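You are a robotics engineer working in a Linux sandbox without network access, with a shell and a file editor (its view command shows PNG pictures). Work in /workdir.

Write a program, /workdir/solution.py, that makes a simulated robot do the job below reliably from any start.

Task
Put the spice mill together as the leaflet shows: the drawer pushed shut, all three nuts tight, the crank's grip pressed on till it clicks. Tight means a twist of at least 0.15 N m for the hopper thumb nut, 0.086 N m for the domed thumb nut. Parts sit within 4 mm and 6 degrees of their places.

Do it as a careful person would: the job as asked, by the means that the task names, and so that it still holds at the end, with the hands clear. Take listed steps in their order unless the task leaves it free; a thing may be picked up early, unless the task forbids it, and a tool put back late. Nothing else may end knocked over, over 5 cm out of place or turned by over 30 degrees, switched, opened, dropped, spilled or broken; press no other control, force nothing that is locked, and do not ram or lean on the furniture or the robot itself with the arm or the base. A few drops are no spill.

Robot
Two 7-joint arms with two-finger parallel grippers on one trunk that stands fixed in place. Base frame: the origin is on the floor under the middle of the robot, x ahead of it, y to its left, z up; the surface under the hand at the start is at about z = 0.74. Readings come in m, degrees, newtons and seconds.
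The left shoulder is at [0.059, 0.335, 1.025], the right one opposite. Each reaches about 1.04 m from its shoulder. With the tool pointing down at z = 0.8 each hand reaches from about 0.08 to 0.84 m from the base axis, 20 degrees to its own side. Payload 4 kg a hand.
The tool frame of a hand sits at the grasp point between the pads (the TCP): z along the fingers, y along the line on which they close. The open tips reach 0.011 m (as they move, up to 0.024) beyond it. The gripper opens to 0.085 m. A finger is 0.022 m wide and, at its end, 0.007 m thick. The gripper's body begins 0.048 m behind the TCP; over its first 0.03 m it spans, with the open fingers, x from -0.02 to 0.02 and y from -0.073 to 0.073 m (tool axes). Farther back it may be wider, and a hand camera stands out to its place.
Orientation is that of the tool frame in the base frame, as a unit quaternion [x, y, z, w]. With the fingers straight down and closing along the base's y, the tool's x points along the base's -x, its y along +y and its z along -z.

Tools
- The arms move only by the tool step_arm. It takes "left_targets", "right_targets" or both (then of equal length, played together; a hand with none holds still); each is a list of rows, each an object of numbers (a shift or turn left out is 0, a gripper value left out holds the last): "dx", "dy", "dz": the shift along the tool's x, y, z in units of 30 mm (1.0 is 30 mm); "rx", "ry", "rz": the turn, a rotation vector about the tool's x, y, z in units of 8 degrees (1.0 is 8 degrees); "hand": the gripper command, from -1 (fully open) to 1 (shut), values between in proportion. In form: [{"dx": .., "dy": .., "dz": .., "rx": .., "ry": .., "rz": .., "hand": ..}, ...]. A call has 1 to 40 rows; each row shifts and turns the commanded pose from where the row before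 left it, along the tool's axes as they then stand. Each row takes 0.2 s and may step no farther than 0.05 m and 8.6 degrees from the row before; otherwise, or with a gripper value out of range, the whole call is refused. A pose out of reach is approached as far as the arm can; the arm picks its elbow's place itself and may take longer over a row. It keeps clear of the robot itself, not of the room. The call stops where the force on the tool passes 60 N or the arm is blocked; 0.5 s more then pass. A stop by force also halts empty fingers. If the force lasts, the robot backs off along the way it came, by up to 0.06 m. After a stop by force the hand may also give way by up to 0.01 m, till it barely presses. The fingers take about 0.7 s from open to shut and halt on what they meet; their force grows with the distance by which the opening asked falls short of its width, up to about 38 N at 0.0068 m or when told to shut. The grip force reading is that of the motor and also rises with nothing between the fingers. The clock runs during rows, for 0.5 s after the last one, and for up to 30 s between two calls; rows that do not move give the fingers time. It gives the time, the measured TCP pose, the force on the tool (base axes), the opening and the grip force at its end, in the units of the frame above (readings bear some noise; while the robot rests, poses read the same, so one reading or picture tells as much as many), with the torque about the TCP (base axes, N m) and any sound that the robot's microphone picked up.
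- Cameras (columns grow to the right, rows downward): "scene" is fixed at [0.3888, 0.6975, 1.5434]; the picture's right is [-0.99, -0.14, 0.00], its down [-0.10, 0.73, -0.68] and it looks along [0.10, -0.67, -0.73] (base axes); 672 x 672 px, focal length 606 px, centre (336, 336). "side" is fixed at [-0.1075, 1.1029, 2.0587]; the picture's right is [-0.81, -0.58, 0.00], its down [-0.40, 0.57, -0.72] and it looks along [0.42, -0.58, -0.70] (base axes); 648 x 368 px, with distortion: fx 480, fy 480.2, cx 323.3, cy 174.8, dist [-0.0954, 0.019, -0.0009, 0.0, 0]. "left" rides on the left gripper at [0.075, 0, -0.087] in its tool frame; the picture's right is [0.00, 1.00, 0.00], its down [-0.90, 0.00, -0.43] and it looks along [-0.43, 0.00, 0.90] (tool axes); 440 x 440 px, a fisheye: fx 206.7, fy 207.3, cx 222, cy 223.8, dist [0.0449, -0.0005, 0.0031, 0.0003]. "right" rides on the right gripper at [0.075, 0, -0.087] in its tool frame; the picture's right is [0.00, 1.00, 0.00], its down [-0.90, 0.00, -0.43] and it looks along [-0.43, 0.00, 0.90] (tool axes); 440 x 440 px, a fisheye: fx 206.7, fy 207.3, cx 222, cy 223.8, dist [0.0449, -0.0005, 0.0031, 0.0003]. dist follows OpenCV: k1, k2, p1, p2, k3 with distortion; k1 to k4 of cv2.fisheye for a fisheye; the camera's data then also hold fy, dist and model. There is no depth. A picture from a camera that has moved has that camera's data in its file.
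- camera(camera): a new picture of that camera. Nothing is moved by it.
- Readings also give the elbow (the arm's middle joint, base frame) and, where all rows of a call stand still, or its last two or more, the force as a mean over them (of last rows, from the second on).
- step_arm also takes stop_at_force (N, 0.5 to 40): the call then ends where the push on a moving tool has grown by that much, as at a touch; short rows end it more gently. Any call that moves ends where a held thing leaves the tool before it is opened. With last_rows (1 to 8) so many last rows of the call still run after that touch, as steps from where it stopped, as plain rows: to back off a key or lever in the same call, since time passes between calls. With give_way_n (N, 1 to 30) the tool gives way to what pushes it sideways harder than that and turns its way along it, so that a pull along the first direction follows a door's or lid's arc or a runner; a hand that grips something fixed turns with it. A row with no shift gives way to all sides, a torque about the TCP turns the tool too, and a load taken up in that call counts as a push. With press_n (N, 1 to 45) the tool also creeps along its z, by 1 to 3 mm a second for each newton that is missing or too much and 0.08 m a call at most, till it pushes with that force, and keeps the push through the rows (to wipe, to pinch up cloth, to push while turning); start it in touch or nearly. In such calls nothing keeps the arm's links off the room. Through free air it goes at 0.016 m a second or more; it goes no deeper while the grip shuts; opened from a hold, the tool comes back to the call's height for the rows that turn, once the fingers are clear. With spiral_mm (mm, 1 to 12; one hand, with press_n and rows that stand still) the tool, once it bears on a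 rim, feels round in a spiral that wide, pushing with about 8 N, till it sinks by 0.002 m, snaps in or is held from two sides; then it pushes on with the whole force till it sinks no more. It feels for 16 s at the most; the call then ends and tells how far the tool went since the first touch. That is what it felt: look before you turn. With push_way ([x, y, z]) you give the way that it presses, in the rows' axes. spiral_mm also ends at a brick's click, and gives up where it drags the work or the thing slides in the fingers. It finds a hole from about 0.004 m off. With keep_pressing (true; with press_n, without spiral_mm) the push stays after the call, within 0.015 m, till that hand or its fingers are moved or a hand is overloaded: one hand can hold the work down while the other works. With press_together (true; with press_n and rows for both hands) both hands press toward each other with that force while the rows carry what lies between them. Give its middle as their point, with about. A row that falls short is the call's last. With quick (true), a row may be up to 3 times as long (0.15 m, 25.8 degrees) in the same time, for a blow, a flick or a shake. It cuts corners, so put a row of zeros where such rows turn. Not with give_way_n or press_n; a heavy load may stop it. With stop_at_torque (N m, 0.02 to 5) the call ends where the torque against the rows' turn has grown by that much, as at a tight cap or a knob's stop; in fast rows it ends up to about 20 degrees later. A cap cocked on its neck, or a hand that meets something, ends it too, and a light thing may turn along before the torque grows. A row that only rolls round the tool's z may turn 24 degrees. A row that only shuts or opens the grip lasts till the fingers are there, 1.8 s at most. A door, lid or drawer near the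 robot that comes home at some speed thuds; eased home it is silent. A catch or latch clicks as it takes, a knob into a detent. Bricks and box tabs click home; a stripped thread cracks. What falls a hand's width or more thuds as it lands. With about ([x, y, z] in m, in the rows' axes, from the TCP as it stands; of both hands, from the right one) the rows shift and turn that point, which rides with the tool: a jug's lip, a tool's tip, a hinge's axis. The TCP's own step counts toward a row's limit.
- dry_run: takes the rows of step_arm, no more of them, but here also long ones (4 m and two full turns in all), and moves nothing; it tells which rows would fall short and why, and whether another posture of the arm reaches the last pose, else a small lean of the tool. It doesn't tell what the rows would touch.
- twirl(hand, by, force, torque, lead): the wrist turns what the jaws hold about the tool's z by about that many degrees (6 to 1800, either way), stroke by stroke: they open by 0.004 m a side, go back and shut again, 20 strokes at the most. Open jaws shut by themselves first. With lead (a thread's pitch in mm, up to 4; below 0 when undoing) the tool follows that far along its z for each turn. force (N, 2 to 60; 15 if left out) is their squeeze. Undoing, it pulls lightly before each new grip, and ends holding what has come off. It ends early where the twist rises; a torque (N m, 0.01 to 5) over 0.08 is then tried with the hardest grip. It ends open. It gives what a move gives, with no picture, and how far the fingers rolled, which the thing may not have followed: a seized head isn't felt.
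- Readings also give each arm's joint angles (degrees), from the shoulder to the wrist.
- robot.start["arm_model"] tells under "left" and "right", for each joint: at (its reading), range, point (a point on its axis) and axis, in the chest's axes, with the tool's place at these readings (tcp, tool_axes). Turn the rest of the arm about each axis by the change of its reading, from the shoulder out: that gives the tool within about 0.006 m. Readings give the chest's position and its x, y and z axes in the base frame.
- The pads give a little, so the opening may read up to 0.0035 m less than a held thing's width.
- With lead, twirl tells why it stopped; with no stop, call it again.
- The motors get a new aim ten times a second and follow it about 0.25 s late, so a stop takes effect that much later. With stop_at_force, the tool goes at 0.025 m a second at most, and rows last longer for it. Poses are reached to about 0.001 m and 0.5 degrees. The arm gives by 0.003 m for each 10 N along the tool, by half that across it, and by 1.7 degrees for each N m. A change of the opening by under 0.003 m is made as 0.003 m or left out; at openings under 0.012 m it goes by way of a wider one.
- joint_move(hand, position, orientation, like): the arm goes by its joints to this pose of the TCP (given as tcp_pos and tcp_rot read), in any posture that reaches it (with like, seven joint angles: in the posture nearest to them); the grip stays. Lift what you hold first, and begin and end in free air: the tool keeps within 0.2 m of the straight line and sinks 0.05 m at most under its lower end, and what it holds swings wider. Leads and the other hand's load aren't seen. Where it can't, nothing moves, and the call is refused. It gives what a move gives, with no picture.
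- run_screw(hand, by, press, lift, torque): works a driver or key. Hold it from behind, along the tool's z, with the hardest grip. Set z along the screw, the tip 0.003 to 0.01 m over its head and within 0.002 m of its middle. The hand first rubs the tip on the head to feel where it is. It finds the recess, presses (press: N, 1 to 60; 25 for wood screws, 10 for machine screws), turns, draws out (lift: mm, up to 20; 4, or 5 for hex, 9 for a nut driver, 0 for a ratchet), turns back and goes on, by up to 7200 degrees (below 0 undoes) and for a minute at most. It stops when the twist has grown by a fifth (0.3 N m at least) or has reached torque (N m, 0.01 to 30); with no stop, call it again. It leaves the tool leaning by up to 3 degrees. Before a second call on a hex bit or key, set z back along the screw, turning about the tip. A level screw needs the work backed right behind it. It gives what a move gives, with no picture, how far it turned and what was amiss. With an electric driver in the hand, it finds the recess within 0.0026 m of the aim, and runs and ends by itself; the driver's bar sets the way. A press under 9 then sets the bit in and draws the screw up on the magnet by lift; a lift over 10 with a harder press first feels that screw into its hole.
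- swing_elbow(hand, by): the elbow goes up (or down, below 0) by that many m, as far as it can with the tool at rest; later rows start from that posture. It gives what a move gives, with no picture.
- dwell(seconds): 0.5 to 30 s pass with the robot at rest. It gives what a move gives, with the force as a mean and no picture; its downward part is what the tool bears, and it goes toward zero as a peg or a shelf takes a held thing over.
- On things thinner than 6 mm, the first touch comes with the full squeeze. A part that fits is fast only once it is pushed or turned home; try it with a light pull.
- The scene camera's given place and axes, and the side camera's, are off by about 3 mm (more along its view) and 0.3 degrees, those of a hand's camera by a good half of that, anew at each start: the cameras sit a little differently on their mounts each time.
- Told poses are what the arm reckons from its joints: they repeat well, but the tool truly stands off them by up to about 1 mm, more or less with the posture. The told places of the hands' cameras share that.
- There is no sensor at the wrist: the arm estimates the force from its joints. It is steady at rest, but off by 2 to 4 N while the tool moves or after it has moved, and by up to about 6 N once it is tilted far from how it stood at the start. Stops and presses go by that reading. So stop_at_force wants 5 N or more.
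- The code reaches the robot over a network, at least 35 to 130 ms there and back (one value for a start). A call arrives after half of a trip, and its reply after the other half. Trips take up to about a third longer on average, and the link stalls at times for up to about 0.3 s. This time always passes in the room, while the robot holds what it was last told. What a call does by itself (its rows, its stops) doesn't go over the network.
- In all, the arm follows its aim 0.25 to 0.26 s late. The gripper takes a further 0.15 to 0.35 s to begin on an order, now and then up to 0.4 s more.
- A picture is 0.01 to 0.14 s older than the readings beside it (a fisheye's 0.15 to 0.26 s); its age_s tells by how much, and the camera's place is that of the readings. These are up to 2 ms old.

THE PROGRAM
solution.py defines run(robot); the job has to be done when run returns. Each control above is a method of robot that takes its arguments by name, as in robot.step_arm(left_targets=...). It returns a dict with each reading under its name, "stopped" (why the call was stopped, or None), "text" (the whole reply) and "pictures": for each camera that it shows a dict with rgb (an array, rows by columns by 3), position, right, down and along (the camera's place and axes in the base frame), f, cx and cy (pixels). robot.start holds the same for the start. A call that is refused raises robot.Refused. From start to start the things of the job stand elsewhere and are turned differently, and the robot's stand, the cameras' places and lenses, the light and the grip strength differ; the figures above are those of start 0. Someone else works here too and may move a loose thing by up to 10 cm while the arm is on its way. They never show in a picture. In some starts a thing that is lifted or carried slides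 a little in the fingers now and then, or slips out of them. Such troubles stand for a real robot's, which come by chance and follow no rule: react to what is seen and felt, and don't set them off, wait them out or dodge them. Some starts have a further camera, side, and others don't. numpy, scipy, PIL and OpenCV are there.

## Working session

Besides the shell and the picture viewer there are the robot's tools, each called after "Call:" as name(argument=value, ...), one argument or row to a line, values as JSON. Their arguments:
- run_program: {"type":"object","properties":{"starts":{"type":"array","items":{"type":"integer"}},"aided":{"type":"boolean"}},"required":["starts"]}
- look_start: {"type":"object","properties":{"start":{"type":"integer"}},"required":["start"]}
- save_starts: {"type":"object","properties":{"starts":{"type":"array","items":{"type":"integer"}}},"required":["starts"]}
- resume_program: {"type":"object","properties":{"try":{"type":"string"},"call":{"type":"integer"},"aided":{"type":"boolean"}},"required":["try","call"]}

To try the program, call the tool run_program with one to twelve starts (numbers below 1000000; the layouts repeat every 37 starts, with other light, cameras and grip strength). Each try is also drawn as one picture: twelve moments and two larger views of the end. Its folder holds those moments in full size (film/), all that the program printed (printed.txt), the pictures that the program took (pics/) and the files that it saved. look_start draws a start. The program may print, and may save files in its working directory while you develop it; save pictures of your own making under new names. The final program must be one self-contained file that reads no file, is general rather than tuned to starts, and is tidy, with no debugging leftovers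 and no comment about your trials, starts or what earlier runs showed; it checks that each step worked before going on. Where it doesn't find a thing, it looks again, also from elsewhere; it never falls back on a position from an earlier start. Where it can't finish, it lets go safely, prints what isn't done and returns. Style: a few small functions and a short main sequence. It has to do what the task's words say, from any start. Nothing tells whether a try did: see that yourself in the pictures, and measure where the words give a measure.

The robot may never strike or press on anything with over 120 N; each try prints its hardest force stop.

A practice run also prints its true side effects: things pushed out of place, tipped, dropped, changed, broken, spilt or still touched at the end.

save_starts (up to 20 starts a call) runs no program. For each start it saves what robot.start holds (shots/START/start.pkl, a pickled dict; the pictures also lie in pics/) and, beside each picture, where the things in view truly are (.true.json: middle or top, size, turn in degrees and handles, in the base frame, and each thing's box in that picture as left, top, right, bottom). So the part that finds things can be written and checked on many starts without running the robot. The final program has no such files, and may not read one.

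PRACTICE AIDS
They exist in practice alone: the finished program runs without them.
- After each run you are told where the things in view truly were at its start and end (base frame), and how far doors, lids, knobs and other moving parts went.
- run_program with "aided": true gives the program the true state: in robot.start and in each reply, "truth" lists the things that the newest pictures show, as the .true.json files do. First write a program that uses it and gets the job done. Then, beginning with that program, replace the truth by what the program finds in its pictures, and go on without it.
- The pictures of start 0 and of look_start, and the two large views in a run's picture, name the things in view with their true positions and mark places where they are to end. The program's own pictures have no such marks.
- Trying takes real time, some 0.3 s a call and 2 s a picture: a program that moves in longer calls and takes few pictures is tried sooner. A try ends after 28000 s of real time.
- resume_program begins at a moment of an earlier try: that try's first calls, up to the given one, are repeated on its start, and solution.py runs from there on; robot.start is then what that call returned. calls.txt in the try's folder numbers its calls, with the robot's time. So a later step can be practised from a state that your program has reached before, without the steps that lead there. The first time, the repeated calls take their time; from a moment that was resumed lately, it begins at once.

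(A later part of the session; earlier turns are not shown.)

```bash
cd /workdir; ls; wc -l src/*; cat /tmp/o0 /tmp/o1 | tail -5; ls layouts | wc -l; cat src/a_geometry.py src/b_parts.py
```

```text
b
exp
layouts
pics
runs
shots
solution.py
src
start0
tools
  207 src/a_geometry.py
  149 src/b_parts.py
  147 src/c_vision.py
  211 src/d_arm.py
   65 src/e_bench.py
  130 src/f_search.py
  124 src/g_plan.py
 1033 total
24 spindle missed [0.671, 0.007, 0.767] 70 at truth 0.32
24 first nut [ 36.9 391.1  -9.3] 90 0
24 first nut missed [0.288, 0.107, 0.76] 0 at truth 0.71
24 second nut [ 36.9 391.1  -9.3] 90 0
24 second nut missed [0.401, -0.061, 0.76] 0 at truth 0.56
17
"""Assembles the spice mill. Lengths are in mm, angles in degrees, poses are 4 x 4 matrices."""
import dataclasses
import functools
import itertools
import re
import time

import cv2
import numpy as np
from scipy import ndimage
from scipy.spatial import cKDTree
from scipy.spatial.transform import Rotation

# ---------------------------------------------------------------- poses

X, Y, Z = np.eye(3)


def unit(v):
    return v / (np.linalg.norm(v, axis=-1, keepdims=True) + 1e-12)


def shift(x=0.0, y=0.0, z=0.0):
    pose = np.eye(4)
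    pose[:3, 3] = x, y, z
    return pose


def turn(axis, degrees):
    pose = np.eye(4)
    pose[:3, :3] = Rotation.from_rotvec(np.radians(degrees) * np.asarray(axis, float)).as_matrix()
    return pose


def inv(pose):
    return np.linalg.inv(pose)


def apply(pose, points):
    return np.asarray(points, float) @ pose[:3, :3].T + pose[:3, 3]


def rotvec(pose):
    return np.degrees(Rotation.from_matrix(pose[:3, :3]).as_rotvec())


def tilt_of(pose):
    return np.degrees(np.arccos(np.clip(pose[2, 2], -1, 1)))


def heading(vector):
    return np.degrees(np.arctan2(vector[1], vector[0]))


def wrap(angle, period=360):
    return (angle + period / 2) % period - period / 2


def grid(xs, ys):
    return np.array([(x, y, 0) for x in xs for y in ys], float)


def upright(pose):
    """The pose with its z axis set vertical by the shortest turn."""
    level = turn(unit(np.cross(pose[:3, 2], Z)), tilt_of(pose)) @ pose
    level[:3, 3] = pose[:3, 3]
    return level


# ---------------------------------------------------------------- shapes

class Box:
    bands = ()

    def __init__(self, x, y, z):
        self.low, self.high = np.array([x, y, z], float).T

    def inside(self, points):
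        return np.all((points >= self.low) & (points <= self.high), -1)

    def creases(self, spacing):
        """Points on the edges, each with the normals of the two faces that meet there."""
        middle, half, axes = (self.low + self.high) / 2, (self.high - self.low) / 2, np.eye(3)
        for k, a, b in itertools.product(range(3), (-1, 1), (-1, 1)):
            count = max(1, round(2 * half[k] / spacing))
            along = (np.arange(count)[:, None] + 0.5) / count * 2 - 1
            first, second = a * axes[k - 1], b * axes[k - 2]
            for point in middle + half * (along * axes[k] + first + second):
                yield point, first, second


class Lathe:
    """A turned solid; its profile runs anticlockwise through (radius, height) pairs."""

    def __init__(self, profile, pose=np.eye(4)):
        self.profile, self.pose = np.array(profile, float).reshape(-1, 2), pose
        ends = np.roll(self.profile, -1, 0)
        self.normals = unit(ends - self.profile) @ [[0, -1], [1, 0]]
        self.bands = [band for band in zip(self.profile, ends, self.normals) if band[2][0] > 0.1]
        r, z = self.profile[:, 0].max(), self.profile[:, 1]
        corners = apply(pose, [[-r, -r, z.min()], [r, r, z.max()]])
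        self.low, self.high = corners.min(0), corners.max(0)

    def inside(self, points):
        local = apply(inv(self.pose), points)
        r, z, odd = np.hypot(local[..., 0], local[..., 1]), local[..., 2], False
        for (r0, z0), (r1, z1) in zip(self.profile, np.roll(self.profile, -1, 0)):
            if z0 != z1:
                odd = odd ^ (((z0 > z) != (z1 > z)) & (r < r0 + (z - z0) * (r1 - r0) / (z1 - z0)))
        return odd

    def creases(self, spacing):
        for (r, z), first, second in zip(self.profile, np.roll(self.normals, 1, 0), self.normals):
            count = max(10, round(2 * np.pi * r / spacing)) if r > 0 else 0
            for angle in np.linspace(0, 2 * np.pi, count, endpoint=False):
                plane = np.array([[np.cos(angle), np.sin(angle), 0], Z]) @ self.pose[:3, :3].T
                yield (r, z) @ plane + self.pose[:3, 3], first @ plane, second @ plane

    def contour(self, eye, spacing):
        """Where the view from eye grazes the round faces: points, tangents and normals."""
        e = apply(inv(self.pose), eye)
        for start, end, normal in self.bands:
            cosine = (start[0] - normal[1] * (e[2] - start[1]) / normal[0]) / (np.hypot(e[0], e[1]) + 1e-9)
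            count = max(1, round(np.hypot(*(end - start)) / spacing))
            for side in (-1, 1) if abs(cosine) < 1 else ():
                angle = np.arctan2(e[1], e[0]) + side * np.arccos(cosine)
                plane = np.array([[np.cos(angle), np.sin(angle), 0], Z]) @ self.pose[:3, :3].T
                points = (start + (np.arange(count)[:, None] + 0.5) / count * (end - start)) @ plane
                yield np.stack(np.broadcast_arrays(points + self.pose[:3, 3], unit(end - start) @ plane,
                                                   normal @ plane), 1)


def tube(inner, outer, low, high, pose=np.eye(4)):
    return Lathe([inner, low, outer, low, outer, high, inner, high], pose)


class Shape:
    """A union of boxes and turned solids that tells which of its edges an eye sees."""

    def __init__(self, *solids, spacing=2.0, cell=0.5):
        self.solids, self.spacing, self.cell = solids, spacing, cell
        self.low = np.min([s.low for s in solids], 0) - 1.25 * cell
        self.high = np.max([s.high for s in solids], 0) + 2 * cell
        self.middle = (self.low + self.high) / 2
        points, first, second = np.array([c for s in solids for c in s.creases(spacing)]).transpose(1, 0, 2)
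        outward = unit(first + second)
        flush = self.inside(points + 0.2 * first - 0.1 * second) | self.inside(points + 0.2 * second - 0.1 * first)
        square = np.abs(np.sum(first * second, 1)) < 0.3
        real = ~(flush & square) | self.inside(points + 0.2 * outward)
        self.edges = np.stack([points, unit(np.cross(first, second)), outward], 1)[real]
        self.faces = np.stack([first, second], 1)[real]
        self.cells = np.zeros(np.ceil((self.high - self.low) / cell).astype(int), bool)
        for solid in solids:
            part = tuple(map(slice, *(((np.array([solid.low, solid.high]) - self.low) / cell).astype(int) + [[0], [1]])))
            self.cells[part] |= solid.inside(self.low + cell * (np.moveaxis(np.mgrid[part], 0, -1) + 0.5))
        skin = self.low + cell * (np.argwhere(self.cells & ~ndimage.binary_erosion(self.cells)) + 0.5)
        _, sparse = np.unique(np.floor(skin / (1.5 * spacing)), axis=0, return_index=True)
        self.skin = np.concatenate([skin[sparse], points])

    def inside(self, points):
        return np.any([s.inside(points) for s in self.solids], 0)

    def hides(self, points, eye):
        """Which points lie behind or in this shape, seen from eye."""
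        rays = eye - points
        length = np.linalg.norm(rays, axis=1, keepdims=True)
        rays = rays / length + 1e-9
        bounds = np.stack([self.low - points, self.high - points]) / rays
        near, far = np.maximum(bounds.min(0).max(1), 1.5 * self.cell), np.minimum(bounds.max(0).min(1), length[:, 0])
        hit = near < far
        if hit.any():
            steps = near[hit, None] + (far - near)[hit, None] * np.linspace(0, 1, 48) ** 1.5
            index = (points[hit, None] + steps[..., None] * rays[hit, None] - self.low) / self.cell
            index = np.clip(index.astype(int), 0, np.array(self.cells.shape) - 1)
            hit[hit] = self.cells[index[..., 0], index[..., 1], index[..., 2]].any(1)
        return hit

    def outline(self, eye):
        """The visible edge points with their tangents and outward directions, and which of them bound the shape."""
        facing = np.einsum('nkj,nj->nk', self.faces, unit(eye - self.edges[:, 0])) > 0.03
        sharp = np.sum(self.faces[:, 0] * self.faces[:, 1], 1) < 0.75
        shown = np.where(sharp, facing.any(1), facing.sum(1) == 1)
        edges = np.concatenate([self.edges[shown]] + [
            line for s in self.solids if s.bands for line in s.contour(eye, self.spacing)])
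        lifted = edges[:, 0] + 1.2 * self.cell * edges[:, 2]
        seen = ~self.hides(lifted, eye)
        buried = ~seen & self.inside(lifted)
        if buried.any():
            seen[buried] = ~self.hides(edges[buried, 0] + 3 * self.cell * unit(eye - edges[buried, 0]), eye)
        return edges[seen]

    @functools.cache
    def sketch(self, direction):
        """A sparse outline as seen from afar in a direction."""
        edges = self.outline(self.middle + 300 * unit(np.array(direction)))
        return edges[::len(edges) // 70 + 1]


class Wire:
    """Straight edges that are always in sight, each given by its two ends."""

    def __init__(self, lines, spacing):
        self.edges = np.array([(point, unit(end - start), 0 * end) for start, end in np.array(lines, float)
                               for point in np.linspace(start, end, round(np.linalg.norm(end - start) / spacing) + 1)])

    def outline(self, eye):
        return self.edges


# ---------------------------------------------------------------- the things on the table

TABLE_TOP, BOARD_TOP = 740.0, 752.0
FLOOR, DECK, STUD, STUD_TOP, CRANK_SEAT, CRANK_PIN = 8.0, 66.0, 56.0, 84.0, 62.0, 85.0
GREY, WALNUT, BEECH, BRASS = (0.01, 0.02), (0.29, 0.22), (0.27, 0.39), (0.25, 0.8)  # log of red / green and green / blue


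def square(half, low, high):
    return Box((-half, half), (-half, half), (low, high))


def rod(radius, low, high, pose=np.eye(4)):
    return Lathe([0, low, radius, low, radius, high, 0, high], pose)


def pair(x, y, z):
    """A box and its mirror image across x = 0."""
    return Box(x, y, z), Box((-x[1], -x[0]), y, z)


@dataclasses.dataclass(eq=False)
class Thing:
    """Something on the table. Its own z axis points up when it stands on its foot, which is at z = 0."""

    name: str
    shape: Shape
    tint: tuple = GREY
    radius: float = 0  # of its body
    period: int = 0  # it looks the same when turned by this angle; 0 for a round thing
    tilts: tuple = (0,)  # at which it can lie
    width: float = 0  # between the fingers
    tips: float = 0  # the height of the fingertips when it is held from above
    band: tuple = ()  # the heights between which the fingers can hold it
    handles: tuple = (np.eye(4),)  # where it is held across the y axis; the first two suit its mounting
    pose: np.ndarray = None  # None while it is not known where it is
    seat: np.ndarray = None  # its pose in the case, once it is mounted

    @property
    def core(self):
        return np.array([0, 0, self.shape.middle[2] if self.tint is not GREY else 8])

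    def alike(self, pose):
        """The poses that look the same as this one."""
        return [pose @ turn(Z, angle) for angle in range(0, 360, self.period or 15)]

    def hold(self, height, lean=0, bite=0):
        """The two poses of a hand that leans over the thing, with its tips bite beyond the point at height."""
        return [shift(z=height) @ turn(Y, -lean) @ turn(Z, spin) @ DOWN @ shift(z=bite - tip_reach(self.width))
                for spin in (0, 180)]

    def top_holds(self):
        return [handle @ hold for handle in self.handles[:2] for hold in self.hold(self.tips)[:2 if self.period == 360 else 1]]

    def all_holds(self):
        """The holds that leave the fingers free of the rest of the thing, each with the length that they grip."""
        line = np.outer(np.arange(*self.band) + 0.5, Z)
        leans = range(-45, 46, 15) if self.period else range(0, 181, 10)
        ways = [(self.tips, 0, 0), *itertools.product(np.linspace(*self.band, 5)[1:4], leans, (2, 6))]
        for handle, way in itertools.product(self.handles, ways):
            for hold in self.hold(*way):
                x, _, z = apply(inv(hold), line).T
                depth = tip_reach(self.width) - z
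                length = np.sum((depth > 0.5) & (np.abs(x) < np.minimum(10, 5 + depth)))
                if (length >= 5 or way == ways[0]) and hand_gap(handle @ hold, self.width + 3, self.shape.skin) > 0:
                    yield handle @ hold, 12 if way == ways[0] else min(length, 12)


def make_things():
    case = Shape(square(69.8, 0, 9.6), square(69.8, 56.3, 65.5), *pair((47.5, 60), (-58.5, 58.5), (9.6, 56.3)),
                 Box((-47.5, 47.5), (46, 58.5), (9.6, 56.3)), tube(22, 26, 65.5, 71.5),
                 Box((-22, 22), (-4.3, 4.3), (64, 66.2)),
                 rod(3, 65.5, STUD_TOP, shift(STUD, STUD)), rod(3, 65.5, STUD_TOP, shift(-STUD, -STUD)),
                 spacing=3, cell=1)
    drawer = Shape(*pair((41, 46), (-52, 52), (0, 43.4)), Box((-41, 41), (-52, -47), (0, 43.4)),
                   Box((-41, 41), (47, 52), (0, 43.4)), Box((-41, 41), (-47, 47), (0, 5)),
                   Lathe([0, 0, 3, 0, 3, 8, 9, 10, 9, 16, 6, 18, 0, 18], shift(0, -52, 23.5) @ turn(X, 90)),
                   spacing=3, cell=1)
    spindle = Shape(Lathe([0, 0, 13.7, 0, 13.7, 2.6, 5, 18.6, 5, CRANK_SEAT, 0, CRANK_SEAT]),
                    square(3.5, CRANK_SEAT, 73), rod(3, 73, 85), spacing=1.5)
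    hopper = Shape(Lathe([26.7, 0, 30, 0, 30, 14, 41, 48, 38, 48, 26.7, 12]), tube(5.8, 11, 40, 54),
                   *pair((9, 38), (-4.8, 4.8), (46, 49.7)), *pair((29, 75), (-7.8, 7.8), (0, 3.8)),
                   tube(3.7, 10.3, 0, 3.8, shift(79.2)), tube(3.7, 10.3, 0, 3.8, shift(-79.2)), cell=0.7)
    crank = Shape(*pair((4, 11), (-11, 11), (0, 11.8)), Box((-4, 4), (-11, -4), (0, 11.8)),
                  Box((-4, 4), (4, 11), (0, 11.8)), Box((11, 79), (-6.6, 6.6), (0, 6)),
                  rod(10, 0, 6, shift(CRANK_PIN)), rod(2.8, 6, 19.3, shift(CRANK_PIN)), spacing=1.5)
    nut = Shape(Lathe([2.8, 0, 7, 0, 7, 5.3, 11, 5.3, 11, 17, 2.8, 17]), spacing=1.5)
    dome = Shape(Lathe([3, 0, 12, 0, 12, 12, 10.5, 12, 9, 17.3, 3.6, 21, 0, 21, 0, 12, 3, 12]), spacing=1.5)
    grip = Shape(Lathe([3, 0, 8.8, 0, 8.8, 15, 12.8, 19.6, 13.7, 28.8, 11.9, 31.6, 6.4, 36, 0, 36, 0, 14, 3, 14]),
                 spacing=1.5)
    board = Shape(Box((-165, 165), (-300, 300), (0, 12)), Box((-100, -60), (-129, -121), (12, 20)),
                  Box((-100, -60), (-192, -184), (12, 20)), spacing=5, cell=2)
    board.skin = np.concatenate([board.edges[:, 0], board.skin[board.skin[:, 2] > 13]])
    leaflet = Shape(Box((0, 4), (-210, 210), (0, 326)), spacing=6, cell=2)
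    walls = shift(24, -49.5), shift(-24, -49.5), shift(0, 49.5), shift(43.5) @ turn(Z, 90), shift(-43.5) @ turn(Z, 90)
    things = [Thing("board", board), Thing("leaflet", leaflet),
              Thing("case", case, WALNUT, 70, 360, (0,), 52, DECK + 0.7, (66, 72)),
              Thing("drawer", drawer, BEECH, 46, 360, (0,), 5, 25, (22, 44), walls),
              Thing("hopper", hopper, BRASS, 41, 180, (0,), 22, 39, (40, 54)),
              Thing("grip", grip, BEECH, 14, 0, (0, 80, 138, 180), 27, 16, (20, 31)),
              Thing("domed nut", dome, BRASS, 12, 0, (0, 90, 120, 150), 24, 3, (0, 12)),
              Thing("crank", crank, GREY, 11, 360, (0,), 22, 2, (0, 12)),
              Thing("ring", Shape(tube(15, 21, 0, 15.5)), GREY, 21, 0, (0, 90), 42, 7.5, (0, 16)),
              Thing("spindle", spindle, GREY, 14, 0, (0, 98, 70, 57), 10, 45, (24, 44)),
              Thing("first nut", nut, GREY, 11, 0, (0, 90, 180), 22, 9, (5, 17)),
              Thing("second nut", nut, GREY, 11, 0, (0, 90, 180), 22, 9, (5, 17))]
    return {thing.name: thing for thing in things}


# ---------------------------------------------------------------- the hand

FULL_OPENING = 85.0
DOWN = turn(Y, 180)
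CAMERA_MOUNT = shift(75, 0, -87.3) @ turn(Y, -25.46) @ turn(Z, 90)
PAD_EDGES = np.array([[-11, 42.93, -24.3, -11, 42.93, 5.7], [-6, 43, 11.06, 6, 43, 11.06],
                      [11, 44.5, 7.44, 11, 48, 7.44], [11, 49.52, -24.3, 11, 49.52, 5.7],
                      [11, 44.32, -24.3, 11, 44.32, 5.7], [11, 44.5, -26.86, 11, 48.5, -26.86]]).reshape(-1, 2, 3)
OPEN_PADS = Wire(np.concatenate([PAD_EDGES, PAD_EDGES * [1, -1, 1]]), 1.0)
CORNERS = np.array(list(itertools.product((0, 1), repeat=3)))


def tip_reach(opening):
    """How far the fingertips stand beyond the TCP."""
    return np.sqrt(57 ** 2 - (opening / 2 - 6) ** 2) - 32.8


def hand_boxes(opening):
    """The half of the hand at y > 0 as boxes (low and high corner): finger, links, palm, wrist and fittings."""
    y, z = opening / 2, tip_reach(opening)
    return np.array([[-6, y, z - 4, 6, y + 7, z], [-11, y, z - 10, 11, y + 7.5, z - 3.6],
                     [-11, y, z - 38, 11, y + 13, z - 10],
                     [-15, y + 2, z - 50, 15, y + 26, z - 35], [-20, y, z - 68, 20, min(73, y + 45), z - 50],
                     [-20, 0, -100, 20, 44, -48], [-20, 0, -100, 20, 73, z - 68], [-40, 0, -200, 40, 40, -100],
                     [-47, 0, -370, 47, 47, -200], [-58, 0, -124, -37, 20, -82], [37, 0, -125, 99, 15, -81],
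                     [38, 0, -182, 86, 47, -129]]).reshape(-1, 2, 3)


def box_corners(boxes):
    corners = boxes[:, CORNERS, np.arange(3)]
    return np.concatenate([corners, corners * [1, -1, 1]])


def hand_gap(tool, opening, points):
    """How near the hand comes to any of the points, up to 40 mm."""
    boxes, local = hand_boxes(opening), apply(inv(tool), points)
    local[:, 1] = np.abs(local[:, 1])
    near = local[np.all((local > boxes[:, 0].min(0) - 40) & (local < boxes[:, 1].max(0) + 40), 1), None]
    return np.sqrt(np.square(np.maximum(np.maximum(boxes[:, 0] - near, near - boxes[:, 1]), 0)).sum(2).min(initial=1600))
```

```bash
cd /workdir; cat src/c_vision.py src/e_bench.py
```

```text
# ---------------------------------------------------------------- pictures

OPPONENT = np.array([[1, 1, 1], [2.4, -2.4, 0], [1.2, 1.2, -2.4]], np.float32).T / 3


class View:
    """A picture of a hand's fisheye camera, with the pose of that camera and of the hand."""

    def __init__(self, picture, pose, tool, opening):
        self.tool = tool
        self.place(pose)
        self.focal, self.centre = np.array([picture["f"], picture["fy"]]), np.array([picture["cx"], picture["cy"]])
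        self.bend = np.append(picture["dist"][::-1], 1.0)
        self.rgb = cv2.GaussianBlur(picture["rgb"].astype(np.float32), (0, 0), 0.5)
        self.image = self.rgb @ OPPONENT
        self.tint = -np.diff(np.log(self.rgb + 10), axis=2)
        self.free = np.zeros(self.rgb.shape[:2], np.uint8)
        self.free[4:-4, 4:-4] = 1
        self.free &= cv2.circle(np.zeros_like(self.free), tuple(self.centre.astype(int)), 240, 1, -1)
        for corners in box_corners(hand_boxes(opening)[:7]).astype(float):
            frame = (corners[:, None] + np.linspace(0, 1, 5)[:, None, None, None] * (corners - corners[:, None]))
            cv2.fillConvexPoly(self.free, cv2.convexHull(self.project(apply(tool, frame.reshape(-1, 3))).astype(np.int32)), 0)

    def place(self, pose):
        self.eye, self.from_base = pose[:3, 3], inv(pose)

    def project(self, points):
        local = apply(self.from_base, points)
        radius = np.hypot(local[..., :1], local[..., 1:2]) + 1e-9
        angle = np.minimum(np.arctan2(radius, local[..., 2:]), 1.6)
        return self.centre + self.focal * local[..., :2] / radius * angle * np.polyval(self.bend, angle ** 2)

    def index(self, pixels):
        index = np.clip(np.rint(pixels).astype(int), 0, np.array(self.free.shape[::-1]) - 1)
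        return index[..., 1], index[..., 0]

    def shows(self, pixels):
        return self.free[self.index(pixels)] > 0

    def ridges(self):
        """How clearly an edge runs through each pixel, for each of eight directions."""
        smooth = cv2.GaussianBlur(self.image, (0, 0), 0.6)
        down, right = np.gradient(smooth, axis=(0, 1)) / (smooth[..., :1] + 25)
        slopes = np.array([np.linalg.norm(right * np.cos(a) + down * np.sin(a), axis=2) for a in np.arange(8) * np.pi / 8])
        return np.clip((np.roll(slopes, 4, 0) - slopes) / 0.05 - 0.15, 0, 1).astype(np.float32)

    def knots(self):
        """Where edges of all directions lie close together, as round a small thing."""
        return np.sort([cv2.GaussianBlur(ridge, (0, 0), 5) for ridge in self.ridges], 0)[:4].mean(0)

    def sees(self, points, others=()):
        seen = self.shows(self.project(points))
        for other, place in others:
            if seen.any():
                seen[seen] = ~other.hides(apply(inv(place), points[seen]), apply(inv(place), self.eye))
        return seen

    def tints(self, points, others=()):
        return self.tint[self.index(self.project(points[self.sees(points, others)]))]

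    def sample(self, image, pixels):
        pixels = pixels.astype(np.float32)
        return cv2.remap(image, pixels[..., 0], pixels[..., 1], cv2.INTER_CUBIC, borderMode=cv2.BORDER_REPLICATE)

    def edges(self, shape, pose, others=()):
        """The edge points of a shape, in its own frame, that this picture should show."""
        edges = shape.outline(apply(inv(pose), self.eye))
        return edges[self.sees(apply(pose, edges[:, 0]), others)]

    def probe(self, edges, pose, reach):
        """For each edge point: its pixel, its normal, and the offset and contrast of the nearest edge across it."""
        pixels = self.project(apply(pose, edges[:, 0]))
        along = unit(self.project(apply(pose, edges[:, 0] + 0.1 * edges[:, 1])) - pixels)
        normal = along @ [[0, 1], [-1, 0]]
        offsets = np.arange(-reach - 1, reach + 1.1, 0.5)
        line = pixels[:, None] + offsets[:, None] * normal[:, None]
        before, middle, after = (self.sample(self.image, line + k * along[:, None]) for k in (-1, 0, 1))
        level = middle[:, 1:-1, 0] + 25
        across = np.linalg.norm((before + middle + after)[:, 2:] - (before + middle + after)[:, :-2], axis=2) / 3
        slope = across / level
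        left, peak, right = across[:, :-2], across[:, 1:-1], across[:, 2:]
        contrast = (slope - np.linalg.norm(after - before, axis=2)[:, 1:-1] / 2 / level)[:, 1:-1]
        merit = np.sqrt(np.clip(contrast, 0, 0.15)) * np.exp(-(offsets[2:-2] / reach) ** 2)
        merit *= (peak >= left) & (peak > right)
        best = np.arange(len(edges)), merit.argmax(1)
        fine = 0.25 * (left - right)[best] / np.minimum((left + right - 2 * peak)[best], -1e-6)
        return pixels, normal, offsets[2:-2][best[1]] + np.clip(fine, -0.5, 0.5), contrast[best] * (merit[best] > 0)


def nudged(pose, step):
    """The pose shifted, and turned about its own origin, by a step given in the base frame."""
    moved = turn(step[3:], 1) @ pose
    moved[:3, 3] = pose[:3, 3] + step[:3]
    return moved


def fit(shape, pose, views, slack, others=(), reaches=(5, 4, 3, 2, 2, 1.5), axes=np.eye(3)):
    """Draws a shape onto the edges in the views; slack is how far it may shift along and turn about the axes."""
    frame = np.kron(np.eye(2), axes)
    prior, total = frame @ np.diag(1 / np.square(slack)) @ frame.T, np.zeros(6)
    for count, reach in enumerate(reaches):
        if count % 3 == 0:
            outlines = [(view, view.edges(shape, pose, others)) for view in views]
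        rows, gaps, weights = [np.zeros((0, 6))], [[]], [[]]
        for view, edges in outlines:
            if len(edges):
                pixels, normal, offset, contrast = view.probe(edges, pose, reach)
                points = apply(pose, edges[:, 0])
                pull = np.sum((view.project(points + 0.1 * np.eye(3)[:, None]) - pixels) * normal, 2).T / 0.1
                rows.append(np.hstack([pull, np.radians(np.cross(points - pose[:3, 3], pull))]))
                gaps.append(offset)
                weights.append(np.clip(contrast / 0.06 - 0.15, 0, 1))
        rows, gaps, weights, step = np.vstack(rows), np.concatenate(gaps), np.concatenate(weights), np.zeros(6)
        for width in (reach, reach / 2, reach / 3, reach / 3):
            trust = weights / (1 + ((gaps - rows @ step) / width) ** 2) ** 2 / width ** 2 / 4
            step = np.linalg.solve(rows.T * trust @ rows + prior, rows.T * trust @ gaps - prior @ total)
        pose, total = nudged(pose, step), total + step
    return pose


def support(shape, pose, views, others=()):
    """The share of the shape's edges that the views show, and the number of edge points tested."""
    found = [[]]
    for view in views:
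        edges = view.edges(shape, pose, others)
        if len(edges):
            _, _, offset, contrast = view.probe(edges, pose, 1.5)
            found.append(np.clip(contrast / 0.05 - 0.15, 0, 1) * np.exp(-(offset / 1.1) ** 2))
    found = np.concatenate(found)
    return found.sum() / (len(found) + 5), len(found)


def scan(shape, pose, views, offsets):
    """Roughly how well the views show the shape when it is shifted by each of the offsets."""
    found, tested = 0, 0
    for view in views:
        edges = shape.sketch(tuple(np.rint(5 * unit(apply(inv(pose), view.eye) - shape.middle))))
        points = apply(pose, edges[:, 0])
        along = view.project(apply(pose, edges[:, 0] + edges[:, 1])) - view.project(points)
        direction = np.rint(heading(along.T) / 22.5).astype(int) % 8
        index = view.index(view.project(points + offsets[:, None]))
        found = found + np.mean(view.ridges[(direction, *index)] * view.free[index], 1)
        tested = tested + np.mean(view.free[index], 1)
    return found / (tested + 0.3)


# ---------------------------------------------------------------- what stands where

@functools.lru_cache(16)
def cloud(placed):
    points = np.concatenate([np.zeros((1, 3))] + [apply(np.reshape(pose, (4, 4)), shape.skin) for shape, pose in placed])
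    return points, cKDTree(points, balanced_tree=False)


class Bench:
    """What is known of the things on the table."""

    def __init__(self):
        self.things = make_things()
        self.board, self.leaflet, self.case, *self.parts = self.things.values()
        self.site = None  # the pose for the case while room has to be kept for it and for the drawer

    def standing(self, *without):
        return [thing for thing in self.things.values() if thing.pose is not None and thing not in without]

    def riders(self, thing):
        return [part for part in self.parts if thing is self.case and part.seat is not None]

    def put(self, thing, pose):
        """Notes the pose of a thing, and of all that is mounted on it."""
        thing.pose = pose
        for part in self.riders(thing):
            part.pose = None if pose is None else pose @ part.seat

    def ground(self, points, rim=0):
        if self.board.pose is None:
            return np.full(np.shape(points)[:-1], BOARD_TOP)
        x, y, _ = np.moveaxis(apply(inv(self.board.pose), points), -1, 0)
        on_rail = (np.abs(x + 80) < 20 + rim) & (np.abs(np.abs(y + 156.5) - 31.5) < 4 + rim)
        return np.where((np.abs(x) < 165 + rim) & (np.abs(y) < 300 + rim), BOARD_TOP + 8 * on_rail, TABLE_TOP)

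    def resting(self, thing, pose):
        """The pose lowered or raised till the thing touches the board or the table."""
        points = apply(pose, thing.shape.edges[:, 0])
        return shift(z=np.max(self.ground(points, -1.5) - points[:, 2])) @ pose

    def obstacles(self, *without):
        return cloud(tuple((thing.shape, tuple(thing.pose.ravel())) for thing in self.standing(*without)))

    def headroom(self, tool, opening):
        corners = apply(tool, box_corners(hand_boxes(opening)).reshape(-1, 3))
        return np.min(corners[:, 2] - self.ground(corners, 1))

    def room(self, thing, pose):
        """How near the thing would come to anything else at this pose, up to 40 mm."""
        skin = apply(pose, thing.shape.skin[::len(thing.shape.skin) // 700 + 1])
        return min(40, self.obstacles(thing, *self.riders(thing))[1].query(skin, distance_upper_bound=40)[0].min())

    def clearance(self, tool, opening, held=None, in_hand=None):
        """How near the hand and its load come to anything, up to 40 mm."""
        gap = min(hand_gap(tool, opening, self.obstacles(held, *self.riders(held))[0]), self.headroom(tool, opening))
        if held:
            pose = tool @ in_hand
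            return min(gap, self.room(held, pose), pose[2, 3] - self.resting(held, pose)[2, 3])
        return gap

    def hiders(self, thing, pose):
        return [(other.shape, other.pose) for other in self.standing(thing, self.board, self.leaflet)
                if np.linalg.norm(other.pose[:3, 3] - pose[:3, 3]) < 220]
```

```bash
cd /workdir; cat src/d_arm.py
```

```text
# ---------------------------------------------------------------- the arms

CRUISE, WRIST = 1000.0, 310.0
EASY_POSTURE = np.array([10.0, 35, -20, 90, 15, 60, 0])


class Trouble(Exception):
    """A step went wrong, so that it has to be tried afresh."""


class Chain:
    """The joints of one arm, to tell beforehand what it reaches."""

    def __init__(self, start, name):
        model, chest = start["arm_model"][name], np.array(start["chest axes"]).T
        origin = 1000 * np.array(start["chest position"])
        self.rest, self.limits = np.array(model["at"]), np.array(model["range"])
        self.points = 1000 * np.array(model["point"]) @ chest.T + origin
        self.axes = unit(np.array(model["axis"])) @ chest.T
        self.tool = shift(*(1000 * chest @ model["tcp"] + origin))
        self.tool[:3, :3] = Rotation.from_matrix(chest @ np.array(model["tool_axes"]).T).as_matrix()

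    def forward(self, joints):
        pose, points, axes = np.eye(4), [], []
        turns = Rotation.from_rotvec(self.axes * np.radians(joints - self.rest)[:, None]).as_matrix()
        for point, axis, rotation in zip(self.points, self.axes, turns):
            points.append(apply(pose, point))
            axes.append(pose[:3, :3] @ axis)
            pose[:3, 3] += pose[:3, :3] @ (point - rotation @ point)
            pose[:3, :3] = pose[:3, :3] @ rotation
        return pose @ self.tool, np.array(points), np.array(axes)

    def stretch(self, wrist):
        return np.linalg.norm(wrist - self.points[1], axis=-1)

    def spans(self, goal):
        return 280 < self.stretch(apply(goal, -WRIST * Z)) < 725

    def solve(self, goal):
        """Joint angles with the elbow up and the wrist bent down that reach goal, or None."""
        if not self.spans(goal):
            return None
        joints = EASY_POSTURE.copy()
        for _ in range(50):
            pose, points, axes = self.forward(joints)
            error = np.r_[goal[:3, 3] - pose[:3, 3], 5 * rotvec(goal @ inv(pose)), 0.2 * (EASY_POSTURE[2] - joints[2])]
            slopes = np.vstack([np.radians(np.cross(axes, pose[:3, 3] - points)).T, 5 * axes.T, 0.2 * np.eye(7)[2]])
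            step = np.linalg.solve(slopes.T @ slopes + 0.003 * np.eye(7), slopes.T @ error)
            joints += step * min(1, 25 / (np.abs(step).max() + 1e-9))
            joints[6] = wrap(joints[6])
            joints[:6] = np.clip(joints[:6], self.limits[:6, 0] + 4, self.limits[:6, 1] - 4)
            if np.abs(step).max() < 0.05:
                break
        return joints if np.linalg.norm(error[:6]) < 2 and joints[5] > 15 and abs(joints[6]) < 160 else None


def lean_and_yaw(tool):
    """Splits a hand's orientation into its lean from straight down (a rotation vector) and its yaw."""
    swing = unit(np.cross(-Z, tool[:3, 2])) * (180 - tilt_of(tool))
    return np.r_[swing, heading(-(turn(swing, -1) @ tool)[:3, 0])]


def at_height(pose, height):
    return shift(z=height - pose[2, 3]) @ pose


def between(start, goal, pace):
    """The poses of a straight move from start to goal, pace mm apart."""
    step = np.r_[goal[:3, 3] - start[:3, 3], rotvec(goal @ inv(start))]
    count = int(max(np.linalg.norm(step[:3]) / pace, np.linalg.norm(step[3:]) / min(8.2, pace))) + 1
    return [nudged(start, step * (k + 1) / count) for k in range(count)]


class Arm:
    def __init__(self, robot, name, bench):
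        self.robot, self.name, self.bench = robot, name, bench
        self.chain, self.side = Chain(robot.start, name), 1 if name == "left" else -1
        self.mount, self.cast, self.held, self.in_hand = CAMERA_MOUNT, 0, None, None
        self.home = shift(330, 420 * self.side, 1040) @ turn(Z, 120 * self.side) @ DOWN
        self.read(robot.start)
        self.aim = self.pose

    def read(self, reply):
        self.reply, self.stopped = reply, reply["stopped"]
        self.pose = shift(*1000 * np.array(reply[self.name + "_tcp_pos"]))
        self.pose[:3, :3] = Rotation.from_quat(reply[self.name + "_tcp_rot"]).as_matrix()
        self.opening, self.joints = 1000 * reply[self.name + "_grip_width"], reply[self.name + "_joint angles"]

    def rows(self, poses):
        steps = [inv(a) @ b for a, b in zip([self.aim, *poses], poses)]
        rows = [dict(zip(("dx", "dy", "dz", "rx", "ry", "rz"), np.r_[s[:3, 3] / 30, rotvec(s) / 8].tolist())) for s in steps]
        return {self.name + "_targets": rows}

    def follow(self, poses, **options):
        """Moves through the poses; tells whether the hand got to the last one without a stop."""
        for first in range(0, len(poses), 40):
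            self.read(self.robot.step_arm(**self.rows(poses[first:first + 40]), **options))
            yielded = self.stopped or "press_n" in options or "give_way_n" in options
            self.aim = self.pose if yielded else poses[first:first + 40][-1]
            self.check_load()
            if self.stopped:
                return False
        return True

    def line(self, goal, pace=25, **options):
        return self.follow(between(self.aim, goal, pace), **options)

    def rise(self, height, pace=25, **options):
        return self.line(shift(z=height) @ self.aim, pace, **options)

    def settle(self, goal, like=None):
        """Goes to goal by the joints, which is more exact than a straight move."""
        self.read(self.robot.joint_move(hand=self.name, position=(goal[:3, 3] / 1000).tolist(),
                                        orientation=Rotation.from_matrix(goal[:3, :3]).as_quat().tolist(),
                                        like=list(map(float, self.joints if like is None else like))))
        self.aim = self.pose if self.stopped else goal
        self.check_load()
        if self.stopped:
            raise Trouble(f"the {self.name} hand was stopped: {self.stopped}")

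    def set_fingers(self, opening):
        self.read(self.robot.step_arm(**{self.name + "_targets": [{"hand": float(np.clip(1 - 2 * opening / FULL_OPENING, -1, 1))}]}))

    def check_load(self):
        if self.held and (self.opening < max(1.5, self.held.width - 8) or re.search("left the|slipped out", self.stopped or "")):
            lost, self.held = self.held, None
            self.bench.put(lost, None)
            raise Trouble(f"the {lost.name} slipped out of the fingers")
        if self.held:
            self.bench.put(self.held, self.pose @ self.in_hand)

    def release(self):
        thing, self.held = self.held, None
        self.set_fingers(thing.width + 10)

    def withdraw(self, distance=40):
        self.line(self.aim @ shift(z=-distance), 10)

    def park(self):
        """Takes the hand out of the way, and the arm back to an easy posture."""
        if np.linalg.norm(self.aim[:3, 3] - self.home[:3, 3]) > 5:
            self.go(self.home, 30)
            self.settle(self.home, self.chain.solve(self.home))

    def look(self):
        time.sleep(0.4)  # a picture is older than its readings, so the hand has to be at rest for a moment
        picture, tool = self.robot.camera(camera=self.name)["pictures"][self.name], np.eye(4)
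        tool[:3, :3] = Rotation.from_matrix(np.stack([picture[k] for k in ("right", "down", "along")], 1)).as_matrix()
        tool = tool @ inv(CAMERA_MOUNT)
        tool[:3, 3] = self.pose[:3, 3]
        view = View(picture, tool @ self.mount, tool, self.opening)
        view.tint -= self.cast
        return view

    def calibrate(self, views):
        """Learns how the camera sits on its mount from where the open pads show in the views."""
        offsets = []
        for view in views:
            free, view.free = view.free, np.ones_like(view.free)
            offsets.append((inv(view.tool) @ fit(OPEN_PADS, view.tool, [view], [3, 3, 3, 0.01, 0.01, 0.01]))[:3, 3])
            view.free = free
        self.mount = shift(*-np.median(offsets, 0)) @ self.mount
        for view in views:
            view.place(view.tool @ self.mount)

    def clearance(self, tool):
        return self.bench.clearance(tool, self.opening, self.held, self.in_hand)

    def route(self, goal, winding, margin):
        """Poses from here to goal, raised wherever the hand or its load would come too near something."""
        start, end = lean_and_yaw(self.aim), lean_and_yaw(goal)
        end[3] = start[3] + winding + wrap(end[3] - start[3] - winding)
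        way, swing = goal[:3, 3] - self.aim[:3, 3], end - start
        count = int(max(np.linalg.norm(way) / 22, (np.linalg.norm(swing[:3]) + abs(swing[3])) / 8)) + 1
        poses, heights = [], []
        for share in np.linspace(0, 1, count + 1):
            angles = start + share * swing
            poses.append(shift(*self.aim[:3, 3] + share * way) @ turn(angles[:3], 1) @ turn(Z, angles[3]) @ DOWN)
            clear = (h for h in range(0, 300, 8) if self.clearance(shift(z=h) @ poses[-1]) >= margin)
            heights.append(poses[-1][2, 3] + (next(clear, 300) if 0 < share < 1 else 0))
        heights = np.minimum(np.maximum.accumulate(heights), np.maximum.accumulate(heights[::-1])[::-1])
        path = [self.aim]
        for pose, height in zip(poses[1:], heights[1:]):
            pose, climb = at_height(pose, height), height - path[-1][2, 3]
            if abs(climb) > abs(way[2]) / count + 1:
                corner = at_height(path[-1], height) if climb > 0 else at_height(pose, path[-1][2, 3])
                path += between(path[-1], corner, 25)
            path += between(path[-1], pose, 25)
        return path[1:]

    def in_reach(self, path):
        sparse = path[::-1][::len(path) // 40 + 1][::-1]
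        return "fall short" not in self.robot.dry_run(**self.rows(sparse))["text"]

    def go(self, goal, margin=20):
        """Takes the hand to goal, clear of everything; by the joints, high up, if the posture has to change."""
        joints = self.chain.solve(goal)
        if joints is None:
            raise Trouble(f"the {self.name} hand does not reach where it is needed")
        path = self.route(goal, self.side * (self.joints[6] - joints[6]), margin)
        if self.joints[5] < 0 or abs(self.joints[2] - joints[2]) > 45 or not self.in_reach(path):
            height = max(CRUISE, *(pose[2, 3] for pose in path))
            self.line(at_height(self.aim, height))
            self.settle(at_height(goal, height), joints)
            path = between(self.aim, goal, 25)
        if not self.follow(path) or np.linalg.norm(self.pose[:3, 3] - goal[:3, 3]) > 12:
            self.aim = self.pose
            raise Trouble(f"the {self.name} hand did not get to its goal: {self.stopped}")
        self.settle(goal)
```

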